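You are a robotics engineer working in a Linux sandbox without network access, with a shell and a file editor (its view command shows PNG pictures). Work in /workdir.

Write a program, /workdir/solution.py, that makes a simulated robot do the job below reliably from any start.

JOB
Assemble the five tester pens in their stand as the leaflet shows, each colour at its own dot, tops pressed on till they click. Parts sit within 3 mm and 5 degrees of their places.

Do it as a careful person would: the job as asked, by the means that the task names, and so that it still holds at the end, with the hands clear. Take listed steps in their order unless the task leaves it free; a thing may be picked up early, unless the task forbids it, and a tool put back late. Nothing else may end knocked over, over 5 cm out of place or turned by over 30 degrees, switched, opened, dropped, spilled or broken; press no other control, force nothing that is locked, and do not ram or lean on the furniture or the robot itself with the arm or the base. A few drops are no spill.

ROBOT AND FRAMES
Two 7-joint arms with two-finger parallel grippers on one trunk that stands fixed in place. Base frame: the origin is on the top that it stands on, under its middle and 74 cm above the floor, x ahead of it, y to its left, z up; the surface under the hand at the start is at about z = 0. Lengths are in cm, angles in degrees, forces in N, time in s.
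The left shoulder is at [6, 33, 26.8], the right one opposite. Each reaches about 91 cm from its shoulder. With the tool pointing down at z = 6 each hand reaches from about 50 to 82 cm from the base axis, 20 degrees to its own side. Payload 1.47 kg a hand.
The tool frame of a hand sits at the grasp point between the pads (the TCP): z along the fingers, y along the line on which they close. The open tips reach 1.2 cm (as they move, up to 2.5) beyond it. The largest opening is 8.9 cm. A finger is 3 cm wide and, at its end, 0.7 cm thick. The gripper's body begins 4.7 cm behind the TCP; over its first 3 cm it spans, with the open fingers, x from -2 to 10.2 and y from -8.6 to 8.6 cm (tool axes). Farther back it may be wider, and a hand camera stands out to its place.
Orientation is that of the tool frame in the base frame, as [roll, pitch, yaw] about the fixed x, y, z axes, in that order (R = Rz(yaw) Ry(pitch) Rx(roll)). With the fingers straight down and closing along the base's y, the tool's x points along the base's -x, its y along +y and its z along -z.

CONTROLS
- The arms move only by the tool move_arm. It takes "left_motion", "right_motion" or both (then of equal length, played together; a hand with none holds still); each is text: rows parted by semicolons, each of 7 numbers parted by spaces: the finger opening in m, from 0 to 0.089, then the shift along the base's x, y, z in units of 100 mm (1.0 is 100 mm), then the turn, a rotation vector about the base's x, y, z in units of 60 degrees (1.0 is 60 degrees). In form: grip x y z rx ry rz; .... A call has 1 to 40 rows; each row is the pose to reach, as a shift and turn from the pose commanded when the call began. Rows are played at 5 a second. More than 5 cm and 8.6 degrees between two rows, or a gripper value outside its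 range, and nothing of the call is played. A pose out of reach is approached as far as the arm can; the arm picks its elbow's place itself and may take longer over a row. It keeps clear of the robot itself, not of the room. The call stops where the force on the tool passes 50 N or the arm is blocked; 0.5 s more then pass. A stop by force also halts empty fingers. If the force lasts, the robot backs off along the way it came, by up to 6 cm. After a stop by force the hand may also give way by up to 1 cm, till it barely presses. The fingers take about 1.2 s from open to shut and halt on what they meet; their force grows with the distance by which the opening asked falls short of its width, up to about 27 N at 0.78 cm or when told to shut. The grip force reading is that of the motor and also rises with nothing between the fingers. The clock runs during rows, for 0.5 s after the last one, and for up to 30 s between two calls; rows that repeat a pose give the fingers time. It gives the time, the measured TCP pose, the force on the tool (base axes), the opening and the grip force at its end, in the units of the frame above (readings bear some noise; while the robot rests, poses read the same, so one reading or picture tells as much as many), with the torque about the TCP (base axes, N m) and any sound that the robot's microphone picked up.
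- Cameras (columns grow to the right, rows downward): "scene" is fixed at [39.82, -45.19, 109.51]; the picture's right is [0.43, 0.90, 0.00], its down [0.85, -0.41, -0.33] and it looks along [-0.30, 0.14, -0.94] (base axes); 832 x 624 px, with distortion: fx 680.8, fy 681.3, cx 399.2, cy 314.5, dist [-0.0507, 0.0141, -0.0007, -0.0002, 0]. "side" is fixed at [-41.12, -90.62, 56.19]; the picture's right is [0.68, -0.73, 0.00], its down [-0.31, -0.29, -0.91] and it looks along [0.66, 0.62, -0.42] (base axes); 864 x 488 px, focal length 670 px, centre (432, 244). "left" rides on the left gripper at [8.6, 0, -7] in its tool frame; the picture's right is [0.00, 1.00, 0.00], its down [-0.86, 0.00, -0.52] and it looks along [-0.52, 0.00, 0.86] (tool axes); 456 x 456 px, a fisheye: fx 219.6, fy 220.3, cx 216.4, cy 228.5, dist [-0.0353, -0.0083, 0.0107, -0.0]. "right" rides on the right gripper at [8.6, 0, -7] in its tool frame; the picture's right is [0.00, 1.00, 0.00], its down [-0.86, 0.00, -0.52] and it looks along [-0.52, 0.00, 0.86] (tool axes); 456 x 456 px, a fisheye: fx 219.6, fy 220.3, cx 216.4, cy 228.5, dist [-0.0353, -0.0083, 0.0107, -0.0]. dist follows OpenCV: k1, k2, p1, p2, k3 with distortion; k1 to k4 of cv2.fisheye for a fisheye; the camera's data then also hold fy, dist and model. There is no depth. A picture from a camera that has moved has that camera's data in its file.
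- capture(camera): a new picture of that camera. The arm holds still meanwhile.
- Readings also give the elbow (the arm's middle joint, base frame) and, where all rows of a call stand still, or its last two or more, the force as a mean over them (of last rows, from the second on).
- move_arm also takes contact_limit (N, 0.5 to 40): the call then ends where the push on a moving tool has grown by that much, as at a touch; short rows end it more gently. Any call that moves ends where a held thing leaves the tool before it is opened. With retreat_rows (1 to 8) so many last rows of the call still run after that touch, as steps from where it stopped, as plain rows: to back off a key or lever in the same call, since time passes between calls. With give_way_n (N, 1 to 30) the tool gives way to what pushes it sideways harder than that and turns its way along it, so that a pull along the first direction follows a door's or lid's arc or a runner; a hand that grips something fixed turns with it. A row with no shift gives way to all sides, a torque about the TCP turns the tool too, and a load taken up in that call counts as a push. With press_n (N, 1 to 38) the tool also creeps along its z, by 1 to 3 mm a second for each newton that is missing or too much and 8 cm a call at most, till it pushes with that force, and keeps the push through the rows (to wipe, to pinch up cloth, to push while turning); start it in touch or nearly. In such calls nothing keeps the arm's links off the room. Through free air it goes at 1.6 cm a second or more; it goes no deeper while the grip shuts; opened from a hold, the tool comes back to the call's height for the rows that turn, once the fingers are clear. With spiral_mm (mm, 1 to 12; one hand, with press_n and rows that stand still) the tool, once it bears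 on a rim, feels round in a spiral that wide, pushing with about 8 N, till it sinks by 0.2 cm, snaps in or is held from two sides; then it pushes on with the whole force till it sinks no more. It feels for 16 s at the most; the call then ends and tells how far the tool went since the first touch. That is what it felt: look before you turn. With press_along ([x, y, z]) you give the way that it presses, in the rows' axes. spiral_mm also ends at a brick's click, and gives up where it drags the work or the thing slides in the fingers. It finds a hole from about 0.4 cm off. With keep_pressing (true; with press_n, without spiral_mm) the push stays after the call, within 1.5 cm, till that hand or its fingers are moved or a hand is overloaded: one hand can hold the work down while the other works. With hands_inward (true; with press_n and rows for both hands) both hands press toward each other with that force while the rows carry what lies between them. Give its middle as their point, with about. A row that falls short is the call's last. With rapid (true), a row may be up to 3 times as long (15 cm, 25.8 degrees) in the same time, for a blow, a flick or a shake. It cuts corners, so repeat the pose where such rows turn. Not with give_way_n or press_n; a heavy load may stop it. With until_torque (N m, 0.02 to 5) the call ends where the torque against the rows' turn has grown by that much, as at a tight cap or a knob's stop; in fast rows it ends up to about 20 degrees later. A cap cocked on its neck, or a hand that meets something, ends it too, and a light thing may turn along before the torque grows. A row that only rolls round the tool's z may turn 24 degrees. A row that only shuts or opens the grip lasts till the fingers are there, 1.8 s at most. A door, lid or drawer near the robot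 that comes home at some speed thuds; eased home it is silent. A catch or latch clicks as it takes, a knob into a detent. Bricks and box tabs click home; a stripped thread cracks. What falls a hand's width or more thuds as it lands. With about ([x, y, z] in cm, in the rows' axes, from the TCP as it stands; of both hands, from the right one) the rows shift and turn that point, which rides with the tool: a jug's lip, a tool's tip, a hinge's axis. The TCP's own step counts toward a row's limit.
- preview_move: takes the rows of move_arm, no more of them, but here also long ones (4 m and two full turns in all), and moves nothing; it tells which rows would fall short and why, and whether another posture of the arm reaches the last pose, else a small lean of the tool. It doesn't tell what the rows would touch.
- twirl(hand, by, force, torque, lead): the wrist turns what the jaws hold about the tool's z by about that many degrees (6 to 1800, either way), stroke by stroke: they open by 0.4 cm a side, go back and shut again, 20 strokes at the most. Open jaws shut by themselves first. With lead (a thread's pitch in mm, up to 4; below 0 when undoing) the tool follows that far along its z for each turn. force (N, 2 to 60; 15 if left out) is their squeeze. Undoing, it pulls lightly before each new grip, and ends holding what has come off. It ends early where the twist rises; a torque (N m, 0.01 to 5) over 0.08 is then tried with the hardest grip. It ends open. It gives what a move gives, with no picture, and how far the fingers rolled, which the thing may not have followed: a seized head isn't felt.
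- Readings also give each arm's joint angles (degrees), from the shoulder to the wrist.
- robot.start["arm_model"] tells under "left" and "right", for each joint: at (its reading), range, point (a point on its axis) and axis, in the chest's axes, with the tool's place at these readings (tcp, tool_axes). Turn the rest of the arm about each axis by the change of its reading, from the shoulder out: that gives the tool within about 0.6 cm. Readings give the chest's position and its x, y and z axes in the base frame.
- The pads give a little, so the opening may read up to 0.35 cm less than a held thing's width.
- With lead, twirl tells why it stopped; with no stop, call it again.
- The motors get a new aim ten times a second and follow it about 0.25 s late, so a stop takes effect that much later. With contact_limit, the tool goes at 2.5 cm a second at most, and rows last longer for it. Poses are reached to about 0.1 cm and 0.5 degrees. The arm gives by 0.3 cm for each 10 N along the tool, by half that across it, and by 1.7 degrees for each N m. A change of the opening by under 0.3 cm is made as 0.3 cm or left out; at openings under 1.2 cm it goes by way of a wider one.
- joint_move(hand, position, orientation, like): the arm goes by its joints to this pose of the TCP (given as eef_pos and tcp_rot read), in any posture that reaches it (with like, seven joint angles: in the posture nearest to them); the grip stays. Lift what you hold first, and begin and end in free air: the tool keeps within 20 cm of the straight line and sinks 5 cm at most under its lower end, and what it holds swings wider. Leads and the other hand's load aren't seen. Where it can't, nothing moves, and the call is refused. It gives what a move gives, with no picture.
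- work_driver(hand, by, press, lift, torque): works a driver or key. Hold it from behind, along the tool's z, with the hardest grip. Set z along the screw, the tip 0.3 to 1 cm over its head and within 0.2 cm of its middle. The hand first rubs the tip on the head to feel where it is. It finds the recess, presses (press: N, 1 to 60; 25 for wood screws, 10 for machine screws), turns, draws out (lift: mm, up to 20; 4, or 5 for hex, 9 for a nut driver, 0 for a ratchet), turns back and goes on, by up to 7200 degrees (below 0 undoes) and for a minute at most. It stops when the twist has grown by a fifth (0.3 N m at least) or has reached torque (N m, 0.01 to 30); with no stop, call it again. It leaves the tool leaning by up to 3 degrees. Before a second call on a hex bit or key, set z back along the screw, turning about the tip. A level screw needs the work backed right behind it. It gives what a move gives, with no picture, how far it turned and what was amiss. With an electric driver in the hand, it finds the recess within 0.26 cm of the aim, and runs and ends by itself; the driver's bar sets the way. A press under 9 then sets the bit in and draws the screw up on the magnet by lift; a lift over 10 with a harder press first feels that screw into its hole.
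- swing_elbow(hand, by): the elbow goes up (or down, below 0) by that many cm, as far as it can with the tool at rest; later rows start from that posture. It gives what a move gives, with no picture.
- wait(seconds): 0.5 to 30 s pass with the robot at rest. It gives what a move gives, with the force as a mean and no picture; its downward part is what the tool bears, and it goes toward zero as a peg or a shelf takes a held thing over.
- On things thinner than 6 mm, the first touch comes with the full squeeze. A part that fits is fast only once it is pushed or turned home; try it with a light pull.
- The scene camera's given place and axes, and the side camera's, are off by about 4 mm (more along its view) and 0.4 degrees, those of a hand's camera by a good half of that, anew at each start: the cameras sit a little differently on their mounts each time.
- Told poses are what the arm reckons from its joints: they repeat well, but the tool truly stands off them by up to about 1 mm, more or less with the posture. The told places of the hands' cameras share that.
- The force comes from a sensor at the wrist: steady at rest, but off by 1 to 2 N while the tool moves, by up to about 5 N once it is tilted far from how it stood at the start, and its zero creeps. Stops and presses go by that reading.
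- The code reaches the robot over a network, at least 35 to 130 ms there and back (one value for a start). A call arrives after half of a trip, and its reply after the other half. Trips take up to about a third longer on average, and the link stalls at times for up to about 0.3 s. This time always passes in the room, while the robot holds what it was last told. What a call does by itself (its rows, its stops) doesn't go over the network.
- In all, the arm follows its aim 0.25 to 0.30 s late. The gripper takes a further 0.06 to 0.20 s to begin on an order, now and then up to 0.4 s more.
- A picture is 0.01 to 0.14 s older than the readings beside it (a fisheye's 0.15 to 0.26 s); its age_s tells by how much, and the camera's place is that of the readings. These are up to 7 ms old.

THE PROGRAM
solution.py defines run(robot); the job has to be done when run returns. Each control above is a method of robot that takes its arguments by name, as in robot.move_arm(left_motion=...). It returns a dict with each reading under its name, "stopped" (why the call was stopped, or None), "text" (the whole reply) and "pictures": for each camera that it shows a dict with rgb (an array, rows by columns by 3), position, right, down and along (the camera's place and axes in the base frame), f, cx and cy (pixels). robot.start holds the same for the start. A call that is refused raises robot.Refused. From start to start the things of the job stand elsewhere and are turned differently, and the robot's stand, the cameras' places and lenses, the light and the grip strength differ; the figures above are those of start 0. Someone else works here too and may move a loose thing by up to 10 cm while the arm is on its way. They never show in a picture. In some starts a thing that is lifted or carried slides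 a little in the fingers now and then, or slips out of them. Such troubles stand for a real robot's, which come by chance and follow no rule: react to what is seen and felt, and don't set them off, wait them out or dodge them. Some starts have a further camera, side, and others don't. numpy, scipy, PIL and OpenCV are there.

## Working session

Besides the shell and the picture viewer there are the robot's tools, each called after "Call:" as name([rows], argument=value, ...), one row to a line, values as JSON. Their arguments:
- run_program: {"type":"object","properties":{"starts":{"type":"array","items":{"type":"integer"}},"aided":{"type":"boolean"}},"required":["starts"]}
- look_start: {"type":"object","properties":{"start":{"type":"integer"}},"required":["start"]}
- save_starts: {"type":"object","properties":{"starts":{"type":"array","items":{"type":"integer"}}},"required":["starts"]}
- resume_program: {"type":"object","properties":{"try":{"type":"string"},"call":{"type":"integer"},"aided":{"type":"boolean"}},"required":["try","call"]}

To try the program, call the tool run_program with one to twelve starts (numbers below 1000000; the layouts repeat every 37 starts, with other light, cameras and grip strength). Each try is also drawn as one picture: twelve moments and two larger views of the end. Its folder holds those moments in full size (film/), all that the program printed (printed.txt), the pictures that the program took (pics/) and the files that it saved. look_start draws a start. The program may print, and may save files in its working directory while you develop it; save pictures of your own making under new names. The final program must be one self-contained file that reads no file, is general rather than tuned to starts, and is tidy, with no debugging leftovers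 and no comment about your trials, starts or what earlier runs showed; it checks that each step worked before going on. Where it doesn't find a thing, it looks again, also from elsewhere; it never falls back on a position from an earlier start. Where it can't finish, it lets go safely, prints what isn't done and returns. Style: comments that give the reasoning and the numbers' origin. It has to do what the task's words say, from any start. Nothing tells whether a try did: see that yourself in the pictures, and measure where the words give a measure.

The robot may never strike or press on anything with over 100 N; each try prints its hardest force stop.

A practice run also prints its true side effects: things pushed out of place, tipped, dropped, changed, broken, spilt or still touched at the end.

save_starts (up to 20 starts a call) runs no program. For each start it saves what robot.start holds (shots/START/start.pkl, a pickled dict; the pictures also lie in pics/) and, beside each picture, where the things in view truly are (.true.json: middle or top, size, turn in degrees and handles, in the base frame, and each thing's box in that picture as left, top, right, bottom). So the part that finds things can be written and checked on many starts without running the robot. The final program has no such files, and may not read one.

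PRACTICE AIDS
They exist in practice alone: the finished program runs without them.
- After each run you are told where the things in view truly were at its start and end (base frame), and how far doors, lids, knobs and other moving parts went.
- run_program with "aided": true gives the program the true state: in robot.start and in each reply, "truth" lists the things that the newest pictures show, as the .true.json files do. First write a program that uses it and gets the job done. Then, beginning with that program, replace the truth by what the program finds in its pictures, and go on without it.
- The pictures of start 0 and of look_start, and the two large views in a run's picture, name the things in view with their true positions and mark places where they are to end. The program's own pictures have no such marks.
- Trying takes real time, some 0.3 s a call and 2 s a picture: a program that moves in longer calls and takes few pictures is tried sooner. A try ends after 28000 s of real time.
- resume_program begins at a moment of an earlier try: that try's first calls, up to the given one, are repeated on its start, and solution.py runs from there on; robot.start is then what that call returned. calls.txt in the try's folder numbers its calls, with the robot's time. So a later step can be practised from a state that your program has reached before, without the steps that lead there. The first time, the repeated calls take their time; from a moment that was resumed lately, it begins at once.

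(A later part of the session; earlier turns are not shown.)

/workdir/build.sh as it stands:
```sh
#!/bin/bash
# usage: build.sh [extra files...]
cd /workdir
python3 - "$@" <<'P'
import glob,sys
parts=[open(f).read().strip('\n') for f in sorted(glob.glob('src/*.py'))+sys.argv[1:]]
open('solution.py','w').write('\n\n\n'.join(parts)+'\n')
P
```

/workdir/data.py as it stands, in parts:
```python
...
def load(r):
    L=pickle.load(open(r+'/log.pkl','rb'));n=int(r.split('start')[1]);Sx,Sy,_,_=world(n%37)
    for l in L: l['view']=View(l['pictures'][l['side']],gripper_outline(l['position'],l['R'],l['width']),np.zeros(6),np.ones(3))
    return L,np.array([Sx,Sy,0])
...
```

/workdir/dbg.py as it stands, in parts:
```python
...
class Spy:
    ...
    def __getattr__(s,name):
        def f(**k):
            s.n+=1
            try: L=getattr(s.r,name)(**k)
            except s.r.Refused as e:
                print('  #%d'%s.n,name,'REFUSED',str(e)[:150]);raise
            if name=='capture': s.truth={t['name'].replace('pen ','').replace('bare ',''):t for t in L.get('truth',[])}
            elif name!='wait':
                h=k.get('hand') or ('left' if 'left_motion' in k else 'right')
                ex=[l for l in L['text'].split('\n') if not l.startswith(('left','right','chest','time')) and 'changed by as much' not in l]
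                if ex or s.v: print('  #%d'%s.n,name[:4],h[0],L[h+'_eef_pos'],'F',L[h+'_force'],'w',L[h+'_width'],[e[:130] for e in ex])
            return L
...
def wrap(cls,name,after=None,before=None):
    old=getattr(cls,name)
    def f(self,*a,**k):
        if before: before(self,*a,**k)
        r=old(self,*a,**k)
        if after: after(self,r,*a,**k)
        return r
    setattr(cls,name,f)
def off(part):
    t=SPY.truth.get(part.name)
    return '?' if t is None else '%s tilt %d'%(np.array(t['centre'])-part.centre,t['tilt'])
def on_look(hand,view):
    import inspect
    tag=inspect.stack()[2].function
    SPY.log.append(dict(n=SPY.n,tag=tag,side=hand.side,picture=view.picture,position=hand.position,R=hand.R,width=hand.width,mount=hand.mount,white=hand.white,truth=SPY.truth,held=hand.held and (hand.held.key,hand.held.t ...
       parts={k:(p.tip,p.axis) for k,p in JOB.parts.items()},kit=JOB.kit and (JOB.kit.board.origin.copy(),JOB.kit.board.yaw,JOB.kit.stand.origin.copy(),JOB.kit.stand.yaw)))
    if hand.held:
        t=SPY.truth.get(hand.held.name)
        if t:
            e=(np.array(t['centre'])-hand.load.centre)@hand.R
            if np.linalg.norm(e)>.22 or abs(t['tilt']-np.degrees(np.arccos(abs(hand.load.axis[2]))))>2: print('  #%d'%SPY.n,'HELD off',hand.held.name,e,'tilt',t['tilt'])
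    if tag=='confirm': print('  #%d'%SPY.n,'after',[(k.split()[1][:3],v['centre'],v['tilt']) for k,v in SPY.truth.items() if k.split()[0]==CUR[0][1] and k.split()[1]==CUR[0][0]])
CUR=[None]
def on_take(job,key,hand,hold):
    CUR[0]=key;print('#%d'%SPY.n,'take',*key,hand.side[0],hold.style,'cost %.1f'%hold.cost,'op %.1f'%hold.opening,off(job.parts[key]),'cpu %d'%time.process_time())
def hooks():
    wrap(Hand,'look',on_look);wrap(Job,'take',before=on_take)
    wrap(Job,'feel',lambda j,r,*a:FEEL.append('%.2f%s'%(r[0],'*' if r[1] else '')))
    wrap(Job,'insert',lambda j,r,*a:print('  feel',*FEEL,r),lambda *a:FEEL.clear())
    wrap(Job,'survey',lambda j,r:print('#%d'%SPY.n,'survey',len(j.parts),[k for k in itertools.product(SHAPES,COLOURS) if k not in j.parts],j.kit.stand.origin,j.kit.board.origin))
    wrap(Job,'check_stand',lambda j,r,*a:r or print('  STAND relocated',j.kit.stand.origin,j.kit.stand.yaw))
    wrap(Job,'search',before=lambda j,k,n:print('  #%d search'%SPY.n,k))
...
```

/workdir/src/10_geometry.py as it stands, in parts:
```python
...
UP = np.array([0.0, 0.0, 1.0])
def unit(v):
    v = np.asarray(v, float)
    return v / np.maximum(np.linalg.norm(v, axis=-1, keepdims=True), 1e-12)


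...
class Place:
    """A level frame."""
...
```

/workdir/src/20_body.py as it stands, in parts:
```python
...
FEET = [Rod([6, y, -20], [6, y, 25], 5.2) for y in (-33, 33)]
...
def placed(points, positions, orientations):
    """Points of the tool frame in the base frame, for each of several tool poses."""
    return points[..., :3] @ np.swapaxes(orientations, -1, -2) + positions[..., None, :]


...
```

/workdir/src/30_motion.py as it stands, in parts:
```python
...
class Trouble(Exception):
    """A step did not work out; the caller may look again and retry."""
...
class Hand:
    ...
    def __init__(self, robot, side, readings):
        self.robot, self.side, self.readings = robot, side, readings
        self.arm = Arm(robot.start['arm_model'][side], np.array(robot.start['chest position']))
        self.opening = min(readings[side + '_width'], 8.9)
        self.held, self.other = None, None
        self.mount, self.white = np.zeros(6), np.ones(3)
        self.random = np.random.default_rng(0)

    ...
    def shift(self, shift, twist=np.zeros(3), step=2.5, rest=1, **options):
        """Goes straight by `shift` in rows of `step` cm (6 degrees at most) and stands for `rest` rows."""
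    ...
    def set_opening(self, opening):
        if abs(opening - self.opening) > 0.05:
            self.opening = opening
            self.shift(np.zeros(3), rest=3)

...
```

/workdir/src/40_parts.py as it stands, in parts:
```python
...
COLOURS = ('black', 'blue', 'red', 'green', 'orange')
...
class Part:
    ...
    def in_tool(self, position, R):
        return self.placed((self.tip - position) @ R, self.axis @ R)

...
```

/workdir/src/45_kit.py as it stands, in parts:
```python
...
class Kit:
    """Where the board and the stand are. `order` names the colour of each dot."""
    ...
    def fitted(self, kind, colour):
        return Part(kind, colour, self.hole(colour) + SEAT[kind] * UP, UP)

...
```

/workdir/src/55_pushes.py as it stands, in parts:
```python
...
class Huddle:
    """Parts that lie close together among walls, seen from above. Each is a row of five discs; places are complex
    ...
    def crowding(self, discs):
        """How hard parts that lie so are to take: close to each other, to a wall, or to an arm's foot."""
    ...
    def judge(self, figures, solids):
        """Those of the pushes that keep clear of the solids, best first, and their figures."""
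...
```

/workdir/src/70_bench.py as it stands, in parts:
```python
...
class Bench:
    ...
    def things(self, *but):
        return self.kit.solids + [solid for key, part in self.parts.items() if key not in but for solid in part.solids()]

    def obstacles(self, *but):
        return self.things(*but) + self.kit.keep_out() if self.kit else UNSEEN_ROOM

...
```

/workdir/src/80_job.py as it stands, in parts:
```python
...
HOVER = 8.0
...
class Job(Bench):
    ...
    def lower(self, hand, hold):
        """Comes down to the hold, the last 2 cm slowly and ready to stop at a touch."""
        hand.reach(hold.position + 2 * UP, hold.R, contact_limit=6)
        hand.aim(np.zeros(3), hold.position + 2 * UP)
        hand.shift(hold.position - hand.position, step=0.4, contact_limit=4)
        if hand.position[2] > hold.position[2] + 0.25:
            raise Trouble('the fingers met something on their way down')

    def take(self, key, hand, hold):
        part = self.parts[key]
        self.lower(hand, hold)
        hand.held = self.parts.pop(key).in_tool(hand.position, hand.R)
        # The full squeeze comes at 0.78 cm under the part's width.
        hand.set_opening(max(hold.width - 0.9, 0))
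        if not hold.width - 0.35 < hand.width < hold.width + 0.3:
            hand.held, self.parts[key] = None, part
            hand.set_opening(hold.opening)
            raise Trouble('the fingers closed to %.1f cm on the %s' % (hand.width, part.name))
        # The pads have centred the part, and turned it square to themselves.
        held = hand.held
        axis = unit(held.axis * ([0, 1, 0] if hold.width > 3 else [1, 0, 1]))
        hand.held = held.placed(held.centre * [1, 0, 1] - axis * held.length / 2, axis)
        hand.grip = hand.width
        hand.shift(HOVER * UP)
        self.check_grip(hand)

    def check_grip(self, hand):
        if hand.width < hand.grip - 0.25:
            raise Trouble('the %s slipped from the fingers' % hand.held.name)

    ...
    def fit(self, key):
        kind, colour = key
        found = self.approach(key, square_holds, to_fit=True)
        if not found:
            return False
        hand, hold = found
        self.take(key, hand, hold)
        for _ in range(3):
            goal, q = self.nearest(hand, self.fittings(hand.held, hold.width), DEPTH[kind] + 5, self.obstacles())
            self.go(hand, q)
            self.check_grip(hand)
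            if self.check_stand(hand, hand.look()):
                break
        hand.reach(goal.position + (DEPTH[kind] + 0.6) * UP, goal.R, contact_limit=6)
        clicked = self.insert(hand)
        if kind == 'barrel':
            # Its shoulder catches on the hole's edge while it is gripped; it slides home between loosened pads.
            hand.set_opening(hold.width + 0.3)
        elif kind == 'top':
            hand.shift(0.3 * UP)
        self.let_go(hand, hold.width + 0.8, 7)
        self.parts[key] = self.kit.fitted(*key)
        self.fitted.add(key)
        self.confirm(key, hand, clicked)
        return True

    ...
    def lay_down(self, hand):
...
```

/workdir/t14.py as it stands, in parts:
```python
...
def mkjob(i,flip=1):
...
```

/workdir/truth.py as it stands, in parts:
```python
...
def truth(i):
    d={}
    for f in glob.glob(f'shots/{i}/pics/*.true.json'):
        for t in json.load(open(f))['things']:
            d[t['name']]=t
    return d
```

```bash
cd /workdir; cat > t18.py <<'E'
from t14 import *
for i,cs in [(12,'red blue'),(17,'green'),(24,'red blue'),(28,'red blue')]:
    job=mkjob(i);cs=cs.split()
    for o in COLOURS:
        if o not in cs: job.parts.pop(('top',o))
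    near=[job.parts['top',c] for c in cs];keys=[o.key for o in near]
    H=Huddle(near,job.things(*keys)[2:]);log=[]
    old=H.shove
    def sh(*a):
        r=old(*a);log.append(r);return r
    H.shove=sh
    t=time.time();P,F=H.judge(job.random.uniform(*PUSH_RANGE.T,(60000,8)),job.obstacles(*keys)+FEET)
    c=np.array([H.crowding(d) for d,j in log]).mean(0);j=np.array([j for d,j in log]).mean(0)
    c0=np.median(c);print(i,len(P),'%.1fs'%(time.time()-t),'c0 %.2f'%c0,'moved',(abs(c-c0)>.02).sum(),'better',(c<c0-.3).sum())
    o=np.argsort(c)[:10];print(c[o],j[o])
E
python3 t18.py
```

```text
12 729 2.9s c0 3.53 moved 18 better 2
[2.7  3.04 3.53 3.53 3.53 3.53 3.53 3.53 3.53 3.53] [0.25 0.21 0.   0.   0.   0.   0.   0.   0.   0.  ]
17 32 2.0s c0 3.37 moved 1 better 0
[3.37 3.37 3.37 3.37 3.37 3.37 3.37 3.37 3.37 3.37] [0. 0. 0. 0. 0. 0. 0. 0. 0. 0.]
24 764 3.1s c0 2.66 moved 38 better 0
[2.5  2.66 2.66 2.66 2.66 2.66 2.66 2.66 2.66 2.66] [0. 0. 0. 0. 0. 0. 0. 0. 0. 0.]
28 15 1.4s c0 3.29 moved 5 better 0
[3.29 3.29 3.29 3.29 3.29 3.29 3.29 3.29 3.29 3.29] [0. 0. 0. 0. 0. 0. 0. 0. 0. 0.]
```

```bash
cd /workdir; python3 - <<'E'
p='/workdir/src/80_job.py';s=open(p).read()
a=s.index("    def take(self");b=s.index("    def check_grip")
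s=s[:a]+'''    def take(self, key, hand, hold, loosely=False):
        part = self.parts[key]
        self.lower(hand, hold)
        held = part.in_tool(hand.position, hand.R)
        # The full squeeze comes at 0.78 cm under the part's width.
        hand.set_opening(0 if loosely else max(hold.width - 0.9, 0))
        least, most = (0.3, part.length + 0.4) if loosely else (hold.width - 0.35, hold.width + 0.3)
        if not least < hand.width < most:
            width = hand.width
            hand.set_opening(hold.opening)
            raise Trouble('the fingers closed to %.1f cm on the %s' % (width, part.name))
        # The pads have centred the part and, unless it is held from end to end, turned it square to themselves.
        axis = held.axis if hand.width > 2 else unit(held.axis * [1, 0, 1])
        hand.held, hand.grip = held.placed(held.centre * [1, 0, 1] - axis * held.length / 2, axis), hand.width
        del self.parts[key]
        hand.shift(HOVER * UP)
        self.check_grip(hand)

'''+s[b:]
s=s.replace("""        self.take(key, hand, hold)
        self.lay_down(hand)""","""        self.take(key, hand, hold, loosely=True)
        self.lay_down(hand)""")
open(p,'w').write(s)
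p='/workdir/src/30_motion.py';s=open(p).read()
s=s.replace("self.held, self.other = None, None","self.held, self.grip, self.other = None, 0, None")
open(p,'w').write(s)
p='/workdir/dbg.py';s=open(p).read()
s=s.replace("def on_take(job,key,hand,hold):","def on_take(job,key,hand,hold,**k):")
s=s.replace("print('#%d'%SPY.n,'take',*key,hand.side[0],hold.style,'cost %.1f'%hold.cost,'op %.1f'%hold.opening,off(job.parts[key]),'cpu %d'%time.process_time())",
"(key[0]=='top' or not job.parts[key].upright and key[0]=='refill') and print('#%d'%SPY.n,'take',*key,hand.side[0],np.array(hold.style),'cost %.1f'%hold.cost,'op %.1f'%hold.opening,off(job.parts[key]),'cpu %d'%time.process_time())")
s=s.replace("if tag=='confirm': print('  #%d'%SPY.n,'after',[(k.split()[1][:3],v['centre'],v['tilt']) for k,v in SPY.truth.items() if k.split()[0]==CUR[0][1] and k.split()[1]==CUR[0][0]])",
"""if tag=='confirm':
        p=JOB.kit.fitted(*CUR[0]);t=SPY.truth.get(p.name)
        if not t or np.linalg.norm(np.array(t['centre'])-p.centre)>.25 or t['tilt']>1: print('  #%d'%SPY.n,'after',p.name,off(p))""")
s=s.replace("lambda j,r,*a:print('  feel',*FEEL,r)","lambda j,r,*a:(len(FEEL)>1 or CUR[0][0]=='top' and not r) and print('  #%d feel'%SPY.n,CUR[0],*FEEL,r)")
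s=s.replace("if ex or s.v:","ex=[l for l in ex if l!='heard: snap']\n                if ex or s.v:")
s=s.replace("FEEL=[]","""    wrap(Job,'assemble',before=lambda j,k,c:dump(j,k))
    wrap(Job,'nudge',before=lambda j,k:dump(j,'nudge'))
    wrap(Job,'lay_down',lambda j,r,h:print('  #%d laid'%SPY.n,j.parts[CUR[0]].centre),lambda j,h:print('  grip %.2f'%h.grip))
DUMPED=set()
def dump(j,tag):
    if tag in DUMPED: return
    DUMPED.add(tag);print('#%d'%SPY.n,'stage',tag)
    k=j.kit
    pickle.dump(dict(n=SPY.n,board=(k.board.origin,k.board.yaw),stand=(k.stand.origin,k.stand.yaw),order=k.order,parts={a:(p.tip,p.axis) for a,p in j.parts.items()},fitted=j.fitted,
      hands=[(h.mount,h.white,h.opening) for h in j.hands],start={a:SPY.start[a] for a in ('arm_model','chest position')}),open('state_%s.pkl'%tag,'wb'))
def restore(robot,path):
    global SPY,JOB
    d=pickle.load(open(path,'rb'));SPY=Spy(robot);SPY.n=d['n'];SPY.start=dict(robot.start,**d['start']);hooks();j=JOB=Job(SPY)
    j.kit=Kit(Place(*d['board']),Place(*d['stand']),d['order']);j.parts={a:Part(*a,*v) for a,v in d['parts'].items()};j.fitted=d['fitted']
    for h,(m,w,o) in zip(j.hands,d['hands']): h.mount,h.white,h.opening=m,w,o
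    return j
FEEL=[]""")
open(p,'w').write(s)
E
./build.sh dbg.py; python3 -c "import solution"; head -5 runs/023_start38/calls.txt
```

```text
1 1.0 s move_arm
2 3.3 s joint_move
3 5.4 s joint_move
4 6.9 s joint_move
5 7.9 s wait
```

Call:
run_program(starts=[75,49,65,54], aided=true)

```text
start 75: the program ran to its end; ended at 730 s after 472 calls; force stops 0; side effects: none; picture: runs/024_start75/film.png
truly, at the start (base frame, cm): black pen barrel middle [31.9, 17.4, 2.7], turned -90.0 degrees; bare black refill middle [35.5, -26.3, 6.6], turned -90.0 degrees; blue pen barrel middle [31.9, 30.0, 2.7], turned -90.0 degrees; bare blue refill middle [35.5, -38.8, 6.6], turned -90.0 degrees; red pen barrel middle [31.9, 21.6, 2.7], turned -90.0 degrees; bare red refill middle [35.5, -30.4, 6.6], turned -90.0 degrees; green pen barrel middle [31.9, 13.2, 2.7], turned -90.0 degrees; bare green refill middle [35.5, -22.1, 6.6], turned -90.0 degrees; orange pen barrel middle [31.9, 25.8, 2.7], turned -90.0 degrees; bare orange refill middle [35.5, -34.6, 6.6], turned -90.0 degrees; black pen top middle [27.6, -30.5, 3.5], turned -90.0 degrees; blue pen top middle [31.9, -32.9, 1.5], turned 69.0 degrees; red pen top middle [24.7, -39.7, 1.5], turned -24.0 degrees; green pen top middle [27.6, -22.1, 3.5], turned -90.0 degrees; orange pen top middle [27.6, -26.3, 3.5], turned -90.0 degrees; pen tester stand middle [30.8, -4.5, 3.4], turned -90.0 degrees
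truly, at the end (base frame, cm): black pen barrel middle [31.6, 4.0, 7.4], turned 157.0 degrees; bare black refill middle [31.6, 4.0, 6.9], turned -80.0 degrees; blue pen barrel middle [31.6, -0.3, 7.4], turned -50.0 degrees; bare blue refill middle [31.6, -0.4, 6.9], turned -25.0 degrees; red pen barrel middle [31.6, -4.5, 7.4], turned -113.0 degrees; bare red refill middle [31.6, -4.5, 6.9], turned -55.0 degrees; green pen barrel middle [31.6, -8.6, 7.4], turned -113.0 degrees; bare green refill middle [31.7, -8.6, 6.9], turned -78.0 degrees; orange pen barrel middle [31.5, -12.9, 7.4], turned -113.0 degrees; bare orange refill middle [31.5, -12.9, 6.9], turned -65.0 degrees; black pen top middle [31.6, 4.0, 14.3], turned -90.0 degrees; blue pen top middle [31.6, -0.3, 14.3], turned 176.0 degrees; red pen top middle [31.6, -4.5, 14.3], turned 152.0 degrees; green pen top middle [31.6, -8.6, 14.3], turned -90.0 degrees; orange pen top middle [31.5, -12.9, 14.3], turned -105.0 degrees; pen tester stand middle [30.8, -4.5, 3.4], turned -90.0 degrees
#55 survey 15 [] [30.76 -4.5   5.94] [31.78 -4.49  0.9 ]
#55 stage barrel
  STAND relocated [30.75 -4.49  5.94] -0.19567329551383653
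  STAND relocated [30.72 -4.48  5.94] -0.1542745955651578
  STAND relocated [30.73 -4.5   5.94] -0.1150427882478286
  #184 HELD off orange barrel [-0.15 -0.03 -0.16] tilt 1
#192 stage refill
  #230 HELD off blue refill [ 0.16  0.23 -0.13] tilt 1
#308 stage top
#313 take top black r [75.   1.9  1. ] cost 1.0 op 2.3 [-0.09 -0.03 -0.  ] tilt 0 cpu 29
#337 take top green r [90.   1.4 -1. ] cost 0.2 op 2.3 [-0.07 -0.01 -0.  ] tilt 0 cpu 30
#358 take top orange r [75.   1.9  1. ] cost 1.2 op 2.3 [-0.04 -0.05 -0.  ] tilt 0 cpu 31
#385 take top blue r [11.  -0.1] cost 0.6 op 2.5 [-0.06 -0.04 -0.05] tilt 90 cpu 33
  grip 1.25
  #395 laid [32.01 20.51  1.55]
#399 take top blue r [30.   2.5  1. ] cost 0.3 op 2.3 [ 0.07 -0.1  -0.05] tilt 90 cpu 35
  STAND relocated [30.82 -4.32  5.94] 0.021417737425274513
  STAND relocated [30.78 -4.31  5.94] 0.024583929562529062
  STAND relocated [30.8  -4.3   5.94] 0.016509864561100544
#438 take top red r [  0. -18.] cost 3.6 op 4.3 [-0.01  0.06 -0.05] tilt 90 cpu 39
  grip 2.80
  #447 laid [ 35.56 -32.59   5.75]
#454 take top red r [30.   2.5 -1. ] cost 2.9 op 2.3 [-0.09  0.01 -0.05] tilt 90 cpu 40
END 472 calls; missing [] cpu 40

start 49: the program ran to its end; ended at 756 s after 482 calls; force stops 0; side effects: none; picture: runs/024_start49/film.png
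truly, at the start (base frame, cm): black pen barrel middle [26.9, 12.4, 2.7], turned -90.0 degrees; bare black refill middle [30.5, -31.3, 6.6], turned -90.0 degrees; blue pen barrel middle [26.9, 25.0, 2.7], turned -90.0 degrees; bare blue refill middle [30.5, -43.8, 6.6], turned -90.0 degrees; red pen barrel middle [26.9, 16.6, 2.7], turned -90.0 degrees; bare red refill middle [30.5, -35.4, 6.6], turned -90.0 degrees; green pen barrel middle [26.9, 8.2, 2.7], turned -90.0 degrees; bare green refill middle [30.5, -27.1, 6.6], turned -90.0 degrees; orange pen barrel middle [26.9, 20.8, 2.7], turned -90.0 degrees; bare orange refill middle [30.5, -39.6, 6.6], turned -90.0 degrees; black pen top middle [25.7, -33.8, 1.5], turned -29.0 degrees; blue pen top middle [27.1, -41.7, 1.5], turned 133.0 degrees; red pen top middle [27.6, -44.1, 1.5], turned 146.0 degrees; green pen top middle [22.6, -27.1, 3.5], turned -90.0 degrees; orange pen top middle [19.4, -31.9, 1.5], turned -36.0 degrees; sign post middle [14.8, -81.7, 7.0], turned -90.0 degrees
truly, at the end (base frame, cm): black pen barrel middle [26.6, -1.0, 7.4], turned -87.0 degrees; bare black refill middle [26.7, -1.1, 6.9], turned -33.0 degrees; blue pen barrel middle [26.6, -5.2, 7.4], turned -99.0 degrees; bare blue refill middle [26.7, -5.2, 6.9], turned -24.0 degrees; red pen barrel middle [26.4, -9.6, 7.4], turned -112.0 degrees; bare red refill middle [24.5, -13.0, 6.2], turned -46.0 degrees; green pen barrel middle [26.6, -13.7, 7.4], turned -115.0 degrees; bare green refill middle [26.6, -13.7, 6.9], turned -58.0 degrees; orange pen barrel middle [26.6, -17.9, 7.4], turned -135.0 degrees; bare orange refill middle [26.6, -17.9, 6.9], turned -33.0 degrees; black pen top middle [26.6, -1.0, 14.3], turned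 41.0 degrees; blue pen top middle [27.1, -41.7, 1.5], turned 133.0 degrees; red pen top middle [27.6, -44.1, 1.5], turned 146.0 degrees; green pen top middle [26.6, -13.7, 14.3], turned -76.0 degrees; orange pen top middle [26.6, -17.9, 14.3], turned 152.0 degrees; pen tester stand middle [25.8, -9.5, 3.4], turned -90.0 degrees
#56 survey 15 [] [25.79 -9.45  5.95] [26.77 -9.55  0.93]
#56 stage barrel
  #131 after red barrel [-0.19 -0.15 -0.05] tilt 4
#178 stage refill
  #244 feel ('refill', 'red') 7.45* 7.44* 5.50* False
  #248 after red refill [-2.09 -3.55 -0.7 ] tilt 90
#300 stage top
#308 take top green l [90.   1.4 -1. ] cost 0.2 op 2.3 [ 0.06 -0.05 -0.03] tilt 0 cpu 27
  STAND relocated [25.79 -9.44  5.95] -0.19255403957975012
  STAND relocated [25.75 -9.44  5.95] -0.049218082715411664
  STAND relocated [25.78 -9.44  5.95] -0.008847164025150761
#354 take top black l [ 6.  -0.1] cost 2.0 op 2.9 [ 0.56 -0.16 -0.08] tilt 90 cpu 31
Trying again: the fingers met something on their way down
#362 take top orange l [0.  0.1] cost 3.1 op 4.1 [-0.05  0.06 -0.08] tilt 90 cpu 33
  grip 1.25
  #374 laid [27.04 10.45  1.58]
#378 take top orange l [22.   2.8 -1. ] cost 0.5 op 2.3 [ 0.04 -0.09 -0.08] tilt 90 cpu 34
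  STAND relocated [25.78 -9.44  5.95] 0.008946189408889003
  STAND relocated [25.79 -9.46  5.95] 0.027214813912356816
  STAND relocated [25.77 -9.45  5.95] 0.1064279354689914
#429 take top black l [5.  0.1] cost 3.0 op 4.3 [ 0.1  -0.05 -0.08] tilt 90 cpu 39
  grip 1.25
  #438 laid [ 30.5  -29.26   5.78]
#442 take top black l [22.   2.8  1. ] cost 3.2 op 2.3 [ 0.1  -0.07 -0.08] tilt 90 cpu 41
  STAND relocated [25.75 -9.44  5.95] 0.10034189536133623
  STAND relocated [25.74 -9.47  5.95] 0.04308871335201315
  STAND relocated [25.77 -9.47  5.95] 0.08085230939577655
#482 stage nudge
END 482 calls; missing [('top', 'blue'), ('top', 'red')] cpu 45

start 65: the program ran to its end; ended at 567 s after 366 calls; force stops 0; side effects: none; picture: runs/024_start65/film.png
truly, at the start (base frame, cm): black pen barrel middle [21.9, 17.4, 2.7], turned -90.0 degrees; bare black refill middle [25.5, -26.4, 6.6], turned -90.0 degrees; blue pen barrel middle [21.9, 30.0, 2.7], turned -90.0 degrees; bare blue refill middle [25.5, -38.8, 6.6], turned -90.0 degrees; red pen barrel middle [21.9, 21.6, 2.7], turned -90.0 degrees; bare red refill middle [25.5, -30.4, 6.6], turned -90.0 degrees; green pen barrel middle [21.9, 13.2, 2.7], turned -90.0 degrees; bare green refill middle [25.5, -22.2, 6.6], turned -90.0 degrees; orange pen barrel middle [21.9, 25.8, 2.7], turned -90.0 degrees; bare orange refill middle [25.5, -34.7, 6.6], turned -90.0 degrees; black pen top middle [17.6, -30.5, 3.5], turned -90.0 degrees; blue pen top middle [21.2, -32.1, 1.5], turned -5.0 degrees; red pen top middle [20.8, -35.3, 1.5], turned 15.0 degrees; green pen top middle [14.7, -23.1, 1.5], turned -31.0 degrees; orange pen top middle [17.6, -26.3, 3.5], turned -90.0 degrees; sign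 post middle [9.8, -76.7, 7.0], turned -90.0 degrees
truly, at the end (base frame, cm): black pen barrel middle [21.6, 3.9, 7.4], turned 9.0 degrees; bare black refill middle [21.6, 3.9, 6.9], turned -99.0 degrees; blue pen barrel middle [21.7, -0.3, 7.4], turned 15.0 degrees; bare blue refill middle [21.7, -0.3, 6.9], turned -13.0 degrees; red pen barrel middle [21.6, -4.5, 7.4], turned 2.0 degrees; bare red refill middle [21.6, -4.5, 6.9], turned -57.0 degrees; green pen barrel middle [21.8, -8.7, 7.4], turned -112.0 degrees; bare green refill middle [22.9, -10.8, 6.2], turned -130.0 degrees; orange pen barrel middle [21.5, -12.9, 7.4], turned -119.0 degrees; bare orange refill middle [21.6, -12.9, 6.9], turned -48.0 degrees; black pen top middle [21.6, 3.9, 14.3], turned -106.0 degrees; blue pen top middle [21.2, -32.1, 1.5], turned -5.0 degrees; red pen top middle [20.8, -35.3, 1.5], turned 15.0 degrees; green pen top middle [14.7, -23.1, 1.5], turned -30.0 degrees; orange pen top middle [21.5, -12.9, 14.3], turned -75.0 degrees; pen parts board middle [21.8, -4.5, 2.6], turned -90.0 degrees
[-9.9, 65.5]']
  #333 move l [21.6, -13.18, 16.3] F [-0.1, -0.7, 10.2] w 1.24 ['head pan, tilt: [-9.9, 65.5]']
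  #334 move l [21.6, -13.17, 16.31] F [-0.3, 0.2, 0.0] w 2.12 ['head pan, tilt: [-9.9, 65.5]']
  #335 move l [21.48, -12.9, 22.68] F [0.2, -0.5, -0.6] w 2.12 ['head pan, tilt: [-9.9, 65.5]']
  #338 move l [21.48, -12.9, 22.64] F [0.4, -0.4, -0.4] w 2.12 ['head pan, tilt: [-9.9, 65.5]']
  #339 join l [20.28, -22.05, 19.52] F [0.0, -0.4, -1.0] w 2.12 ['head pan, tilt: [-9.9, 65.5]']
  #340 join l [18.37, -30.06, 13.61] F [0.2, -0.5, -0.9] w 2.12 ['head pan, tilt: [-9.9, 65.5]']
  #343 join l [18.49, -29.97, 13.65] F [0.4, -1.0, -0.8] w 2.12 ['head pan, tilt: [-9.9, 65.5]']
#343 take top black l [75.   1.9 -1. ] cost 1.7 op 2.3 [ 0.   -0.05  0.01] tilt 0 cpu 28
  #344 move l [18.46, -29.94, 7.57] F [0.0, -0.4, -0.7] w 2.12 ['head pan, tilt: [-9.9, 65.5]']
  #345 move l [18.44, -29.99, 5.69] F [-0.2, -1.1, -0.6] w 2.12 ['head pan, tilt: [-9.9, 65.5]']
  #346 move l [18.43, -29.99, 5.58] F [0.1, -0.8, -0.7] w 1.24 ['head pan, tilt: [-9.9, 65.5]']
  #347 move l [18.51, -30.01, 13.59] F [0.0, -0.6, -0.6] w 1.24 ['head pan, tilt: [-9.9, 65.5]']
  #348 join l [16.71, -11.48, 21.87] F [0.2, -1.1, -0.1] w 1.24 ['head pan, tilt: [-9.9, 65.5]']
  #349 join l [22.62, 4.17, 22.3] F [0.0, -0.8, -0.4] w 1.24 ['head pan, tilt: [-9.9, 65.5]']
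  #352 move l [22.46, 4.08, 17.82] F [0.3, -0.6, -0.5] w 1.24 ['head pan, tilt: [-9.9, 65.5]']
  #353 move l [22.58, 4.05, 17.92] F [0.4, -0.8, -0.8] w 1.24 ['head pan, tilt: [-9.9, 65.5]']
  #354 move l [22.58, 4.08, 17.88] F [0.3, -0.8, -0.4] w 1.24 ['head pan, tilt: [-9.9, 65.5]']
  #355 move l [22.58, 4.1, 16.55] F [0.2, -0.9, 0.2] w 1.24 ['head pan, tilt: [-9.9, 65.5]']
  #356 move l [22.8, 3.89, 16.07] F [-1.1, 0.7, 13.4] w 1.24 ['head pan, tilt: [-9.9, 65.5]']
  #357 move l [22.74, 3.97, 16.07] F [0.4, -0.3, 8.4] w 1.24 ['head pan, tilt: [-9.9, 65.5]']
  #358 move l [22.74, 3.99, 16.08] F [-0.1, -0.4, -0.7] w 2.16 ['head pan, tilt: [-9.9, 65.5]']
  #359 move l [22.52, 4.15, 22.6] F [0.2, -0.6, -0.5] w 2.16 ['head pan, tilt: [-9.9, 65.5]']
  #362 move l [22.53, 4.15, 22.57] F [0.2, -0.6, -0.7] w 4.24 ['head pan, tilt: [-9.9, 65.5]']
  #363 join l [19.75, -11.08, 24.73] F [0.0, -0.7, -0.7] w 4.24 ['head pan, tilt: [-9.9, 65.5]']
  #364 join l [14.26, -23.14, 11.68] F [-0.2, -0.5, -0.4] w 4.24 ['head pan, tilt: [-9.9, 65.5]']
#366 stage nudge
END 366 calls; missing [('top', 'blue'), ('top', 'red'), ('top', 'green')] cpu 32

start 54: the program ran to its end; ended at 569 s after 367 calls; force stops 0; side effects: none; picture: runs/024_start54/film.png
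truly, at the start (base frame, cm): black pen barrel middle [21.9, 7.4, 2.7], turned -90.0 degrees; bare black refill middle [25.5, -36.3, 6.6], turned -90.0 degrees; blue pen barrel middle [21.9, 20.0, 2.7], turned -90.0 degrees; bare blue refill middle [25.5, -48.8, 6.6], turned -90.0 degrees; red pen barrel middle [21.9, 11.6, 2.7], turned -90.0 degrees; bare red refill middle [25.5, -40.4, 6.6], turned -90.0 degrees; green pen barrel middle [21.9, 3.2, 2.7], turned -90.0 degrees; bare green refill middle [25.5, -32.1, 6.6], turned -90.0 degrees; orange pen barrel middle [21.9, 15.8, 2.7], turned -90.0 degrees; bare orange refill middle [25.5, -44.6, 6.6], turned -90.0 degrees; black pen top middle [17.6, -40.5, 3.5], turned -90.0 degrees; blue pen top middle [21.0, -42.5, 1.5], turned -2.0 degrees; red pen top middle [15.6, -56.0, 0.6], turned -129.0 degrees; green pen top middle [14.9, -31.6, 1.5], turned -2.0 degrees; orange pen top middle [21.5, -37.9, 1.5], turned -46.0 degrees; tester pen leaflet middle [45.1, -7.2, 13.3], turned -95.0 degrees
truly, at the end (base frame, cm): black pen barrel middle [21.2, -5.5, 7.4], turned 159.0 degrees; bare black refill middle [25.3, -35.7, 6.6], turned -90.0 degrees; blue pen barrel middle [32.9, -8.0, 0.6], turned 12.0 degrees; bare blue refill middle [25.4, -48.3, 6.6], turned -90.0 degrees; red pen barrel middle [21.3, -14.1, 7.4], turned -113.0 degrees; bare red refill middle [25.3, -39.9, 6.6], turned -90.0 degrees; green pen barrel middle [21.3, -18.2, 7.4], turned -129.0 degrees; bare green refill middle [25.3, -31.5, 6.5], turned -74.0 degrees; orange pen barrel middle [21.1, -22.4, 7.4], turned -112.0 degrees; bare orange refill middle [20.9, -35.5, 1.2], turned -13.0 degrees; black pen top middle [17.3, -40.1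, 3.5], turned -90.0 degrees; blue pen top middle [20.8, -42.1, 1.5], turned -2.0 degrees; red pen top middle [15.6, -56.0, 0.6], turned -129.0 degrees; green pen top middle [14.7, -31.2, 1.5], turned -1.0 degrees; orange pen top middle [22.3, -38.2, 1.5], turned -34.0 degrees; pen parts board middle [21.5, -14.0, 2.6], turned -90.0 degrees
14, -27.55, 7.62] F [0.9, 0.3, 0.4] w 1.09 ['head pan, tilt: [-20.9, 65.0]']
Trying again: the left hand was stopped short
  #338 move l [26.1, -27.52, 15.6] F [0.6, -0.4, -0.7] w 1.09 ['head pan, tilt: [-20.9, 65.0]']
  #339 join l [26.07, -27.53, 11.56] F [0.7, -0.2, -0.7] w 1.09 ['head pan, tilt: [-20.9, 65.0]']
  #342 join l [26.09, -27.67, 11.5] F [0.8, -0.8, -0.8] w 1.09 ['head pan, tilt: [-20.9, 65.0]']
#342 take refill green l [8.  0.1] cost 0.3 op 1.2 [-0.5  -2.69  5.36] tilt 2 cpu 47
  #343 move l [26.13, -27.61, 7.62] F [1.3, -1.2, 0.0] w 1.09 ['head pan, tilt: [-20.9, 65.0]']
Trying again: the left hand was stopped short
  #344 move l [26.1, -27.61, 15.69] F [0.8, -0.5, -0.7] w 1.09 ['head pan, tilt: [-20.9, 65.0]']
  #345 move l [26.06, -27.58, 15.65] F [0.7, -0.3, -0.7] w 1.41 ['head pan, tilt: [-20.9, 65.0]']
  #346 join l [26.11, -27.5, 11.52] F [1.2, -0.5, -1.3] w 1.41 ['head pan, tilt: [-20.9, 65.0]']
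  #349 move l [26.11, -27.5, 11.47] F [1.1, -0.2, -0.8] w 1.09 ['head pan, tilt: [-20.9, 65.0]']
  #350 join l [26.47, -27.99, 11.53] F [1.0, -0.4, -0.4] w 1.09 ['head pan, tilt: [-20.9, 65.0]']
#350 take refill green l [8.  0.1] cost 2.1 op 1.2 [-0.39 -1.33  5.36] tilt 2 cpu 50
  #351 move l [26.4, -27.94, 7.59] F [0.8, -0.4, 0.2] w 1.09 ['head pan, tilt: [-20.9, 65.0]']
Trying again: the left hand was stopped short
  #352 move l [26.34, -27.91, 15.63] F [1.3, -0.2, -0.4] w 1.09 ['head pan, tilt: [-20.9, 65.0]']
  #353 join l [26.44, -27.96, 11.55] F [1.0, -0.7, -0.7] w 1.09 ['head pan, tilt: [-20.9, 65.0]']
  #356 join l [26.42, -27.94, 11.5] F [0.8, -0.3, -0.9] w 1.09 ['head pan, tilt: [-20.9, 65.0]']
#356 take refill green l [8.  0.1] cost 3.0 op 1.2 [-0.39 -1.33  5.36] tilt 2 cpu 53
  #357 move l [26.46, -28.02, 7.61] F [0.6, 0.4, 0.3] w 1.09 ['head pan, tilt: [-20.9, 65.0]']
Trying again: the left hand was stopped short
  #358 move l [26.42, -27.92, 15.62] F [1.3, -0.3, -0.9] w 1.09 ['head pan, tilt: [-20.9, 65.0]']
  #359 join l [26.58, -28.56, 13.73] F [0.7, -0.7, -0.3] w 1.09 ['head pan, tilt: [-20.9, 65.0]']
  #362 join l [22.84, -35.66, 13.64] F [0.7, -0.7, -1.2] w 1.15 ['head pan, tilt: [-20.9, 65.0]']
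  #365 join l [23.02, -42.79, 11.06] F [0.7, -0.3, -1.5] w 1.15 ['head pan, tilt: [-20.9, 65.0]']
#367 stage top
END 367 calls; missing [('barrel', 'blue'), ('refill', 'black'), ('refill', 'blue'), ('refill', 'red'), ('refill', 'green'), ('top', 'black'), ('top', 'blue'), ('top', 'red'), ('top', 'green'), ('top', 'orange')] cpu 59
```

```bash
cd /workdir; sed -i "s/('left','right','chest','time')/('left','right','chest','time','head')/" dbg.py; sed "s/\['head pan.*//" runs/024_start54/printed.txt | awk '!/^  #[0-9]+ (join)/' | sed -n 1,75p | cut -c1-150; echo; grep -v "head pan" runs/024_start65/printed.txt
```

```text
#57 survey 15 [] [ 20.77 -14.54   5.97] [ 21.77 -14.53   0.94]
#57 stage barrel
  #58 move l [18.48, 11.31, 16.64] F [0.1, -0.2, -0.2] w 2.21 
  #65 move l [23.16, 7.43, 6.61] F [0.6, -0.6, 0.1] w 2.21 
  #66 move l [23.15, 7.34, 4.69] F [0.5, -0.9, -0.2] w 2.21 
  #67 move l [23.15, 7.34, 4.69] F [0.5, -0.8, 0.3] w 1.15 
  #68 move l [23.11, 7.36, 12.67] F [0.3, -0.3, -0.4] w 1.15 
  #74 move l [22.03, -4.27, 13.9] F [0.5, -0.4, -0.5] w 1.15 
  #75 move l [22.04, -4.29, 11.49] F [0.3, -0.4, -0.4] w 1.15 
  #76 move l [22.04, -4.29, 11.49] F [0.5, -0.5, -0.4] w 1.6 
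  #77 move l [22.04, -4.29, 11.48] F [0.6, -0.5, -0.4] w 2.08 
  #78 move l [22.08, -4.26, 18.49] F [0.6, -0.6, -0.7] w 2.08 
  #81 move l [22.08, -4.26, 18.47] F [0.6, -0.7, -0.7] w 2.08 
  #88 move l [23.12, 19.98, 6.71] F [0.7, -0.6, -0.4] w 2.08 
  #89 move l [23.18, 19.87, 4.63] F [0.5, -0.4, -0.2] w 2.08 
  #90 move l [23.19, 19.87, 4.63] F [0.6, -0.4, -0.2] w 1.15 
  #91 move l [23.23, 19.94, 12.65] F [0.3, -0.7, -0.6] w 1.15 
Trying again: the left arm refused a joint move
  #98 move l [24.34, -5.82, 17.7] F [0.7, -0.3, 0.0] w 2.21 
  #99 move l [24.37, -5.84, 22.02] F [0.8, -0.6, -0.4] w 2.21 
  #100 move l [24.37, -5.84, 22.01] F [0.9, -0.5, -0.3] w 2.21 
  #106 move l [23.19, 11.59, 6.75] F [0.3, -0.8, -0.1] w 2.21 
  #107 move l [23.16, 11.53, 4.65] F [0.5, -1.0, -0.4] w 2.21 
  #108 move l [23.16, 11.53, 4.65] F [0.5, -0.7, -0.2] w 1.15 
  #109 move l [23.1, 11.57, 12.63] F [0.6, -1.2, -0.7] w 1.15 
  #115 move l [19.69, -14.5, 13.84] F [0.9, -0.6, -0.7] w 1.15 
  #116 move l [19.68, -14.47, 11.44] F [0.8, -0.4, -0.5] w 1.15 
  #117 move l [19.68, -14.47, 11.44] F [0.5, -0.4, -0.6] w 1.47 
  #118 move l [19.68, -14.47, 11.44] F [0.8, -0.4, -0.4] w 1.98 
  #119 move l [19.68, -14.49, 18.37] F [1.0, -0.5, -0.3] w 1.98 
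  #122 move l [19.69, -14.5, 18.36] F [0.9, -0.5, -0.2] w 2.27 
  #129 move l [23.14, 3.13, 6.66] F [0.3, -0.7, -0.4] w 2.27 
  #130 move l [23.14, 3.15, 4.63] F [0.3, -0.5, -0.1] w 2.27 
  #131 move l [23.14, 3.15, 4.64] F [0.3, -0.7, 0.1] w 1.15 
  #132 move l [23.25, 3.18, 12.64] F [0.4, -1.0, -0.3] w 1.15 
  #138 move l [19.73, -18.21, 13.79] F [0.7, -0.5, -0.6] w 1.15 
  #139 move l [19.73, -18.24, 11.39] F [0.7, -0.6, -0.3] w 1.15 
  #140 move l [19.73, -18.23, 11.39] F [0.7, -0.5, -0.5] w 1.47 
  #141 move l [19.73, -18.24, 11.38] F [0.8, -0.4, -0.4] w 1.98 
  #142 move l [19.76, -18.21, 18.38] F [0.6, -0.5, -0.2] w 1.98 
  #145 move l [19.76, -18.22, 18.37] F [0.5, -0.5, 0.0] w 2.27 
  #151 move l [23.14, 15.8, 6.71] F [0.4, -0.7, -0.3] w 2.27 
  #152 move l [23.19, 15.72, 4.64] F [0.9, -0.6, -0.3] w 2.27 
  #153 move l [23.19, 15.72, 4.64] F [0.9, -0.6, 0.0] w 1.15 
  #154 move l [23.2, 15.71, 12.68] F [0.8, -0.4, -0.4] w 1.15 
  #160 move l [19.99, -22.01, 13.83] F [1.0, -0.7, -0.3] w 1.15 
  #161 move l [20.01, -22.0, 11.48] F [0.6, -0.9, 1.6] w 1.15 
  #162 move l [20.01, -22.02, 11.39] F [0.8, -0.8, -0.7] w 1.47 
  #163 move l [20.01, -22.02, 11.39] F [0.7, -0.9, -0.5] w 1.98 
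  #164 move l [19.98, -22.0, 18.47] F [1.0, -0.4, -0.4] w 1.98 
  #166 after orange barrel [-0.18  0.14 -0.07] tilt 5
  #166 search ('barrel', 'blue')
  #171 move l [27.44, 0.83, 16.74] F [0.3, -0.4, -0.2] w 4.0 
  #176 move l [28.59, 2.83, 5.54] F [0.6, -1.0, 0.0] w 4.0 
  #177 move l [28.59, 2.84, 3.52] F [0.8, -0.8, -0.5] w 4.0 
  #178 move l [28.77, 2.34, 3.81] F [2.2, -7.5, 0.4] w 1.15 
  #179 move l [28.57, 2.75, 11.54] F [0.6, -1.0, -0.5] w 1.15 
  grip 1.15
  #181 move l [22.93, 15.43, 6.23] F [0.5, -0.8, -0.7] w 1.15 
  #182 move l [22.95, 15.42, 5.38] F [0.3, -1.0, 0.3] w 1.15 
  #183 move l [22.95, 15.42, 5.38] F [0.5, -0.9, -0.1] w 2.18 
  #184 move l [22.92, 15.42, 13.39] F [0.8, -1.0, -0.6] w 2.18 
  #184 laid [21.98 15.47  2.76]
  #185 move l [22.92, 15.42, 13.38] F [0.9, -1.0, -0.8] w 2.18 
  #191 move l [23.43, 15.38, 6.71] F [0.7, -0.5, -0.4] w 2.18 
  #192 move l [23.48, 15.39, 4.66] F [0.6, -0.9, -0.3] w 2.18 
  #193 move l [23.48, 15.39, 4.66] F [0.6, -1.0, -0.1] w 1.15 
  #194 move l [23.44, 15.45, 12.66] F [0.5, -0.8, -0.5] w 1.15 
Trying again: the left arm refused a joint move
  #201 move l [24.01, -5.6, 18.36] F [1.0, -0.6, -0.3] w 2.18 
  #202 move l [24.0, -5.57, 22.0] F [0.9, -0.1, -0.4] w 2.18 
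  #202 search ('barrel', 'blue')
  #207 move l [27.14, 1.07, 16.73] F [0.7, -1.0, -0.8] w 2.75 
  #212 move l [29.18, -4.35, 5.54] F [0.8, -0.6, -0.3] w 2.75 
  #213 move l [29.19, -4.39, 3.45] F [0.4, -0.6, -0.2] w 2.75 

#57 survey 15 [] [20.78 -4.53  5.87] [21.78 -4.45  0.89]
#57 stage barrel
  #71 HELD off black barrel [-0.23 -0.04 -0.02] tilt 1
  #148 after green barrel [0.25 0.04 0.03] tilt 5
#176 stage refill
  #278 feel ('refill', 'green') 7.38* 7.42* 7.33* 7.35* 7.37* 7.40* 7.43* 6.16* False
  #282 after green refill [ 1.35 -2.06 -0.62] tilt 90
#311 stage top
  #313 joint_move REFUSED it found no way there; nothing moved
  #315 joint_move REFUSED it found no way there; nothing moved
  #317 joint_move REFUSED it found no way there; nothing moved
Trying again: the left arm refused a joint move
#322 take top orange l [90.   1.4 -1. ] cost 0.2 op 2.3 [0.05 0.14 0.01] tilt 0 cpu 27
#343 take top black l [75.   1.9 -1. ] cost 1.7 op 2.3 [ 0.   -0.05  0.01] tilt 0 cpu 28
#366 stage nudge
END 366 calls; missing [('top', 'blue'), ('top', 'red'), ('top', 'green')] cpu 32
```

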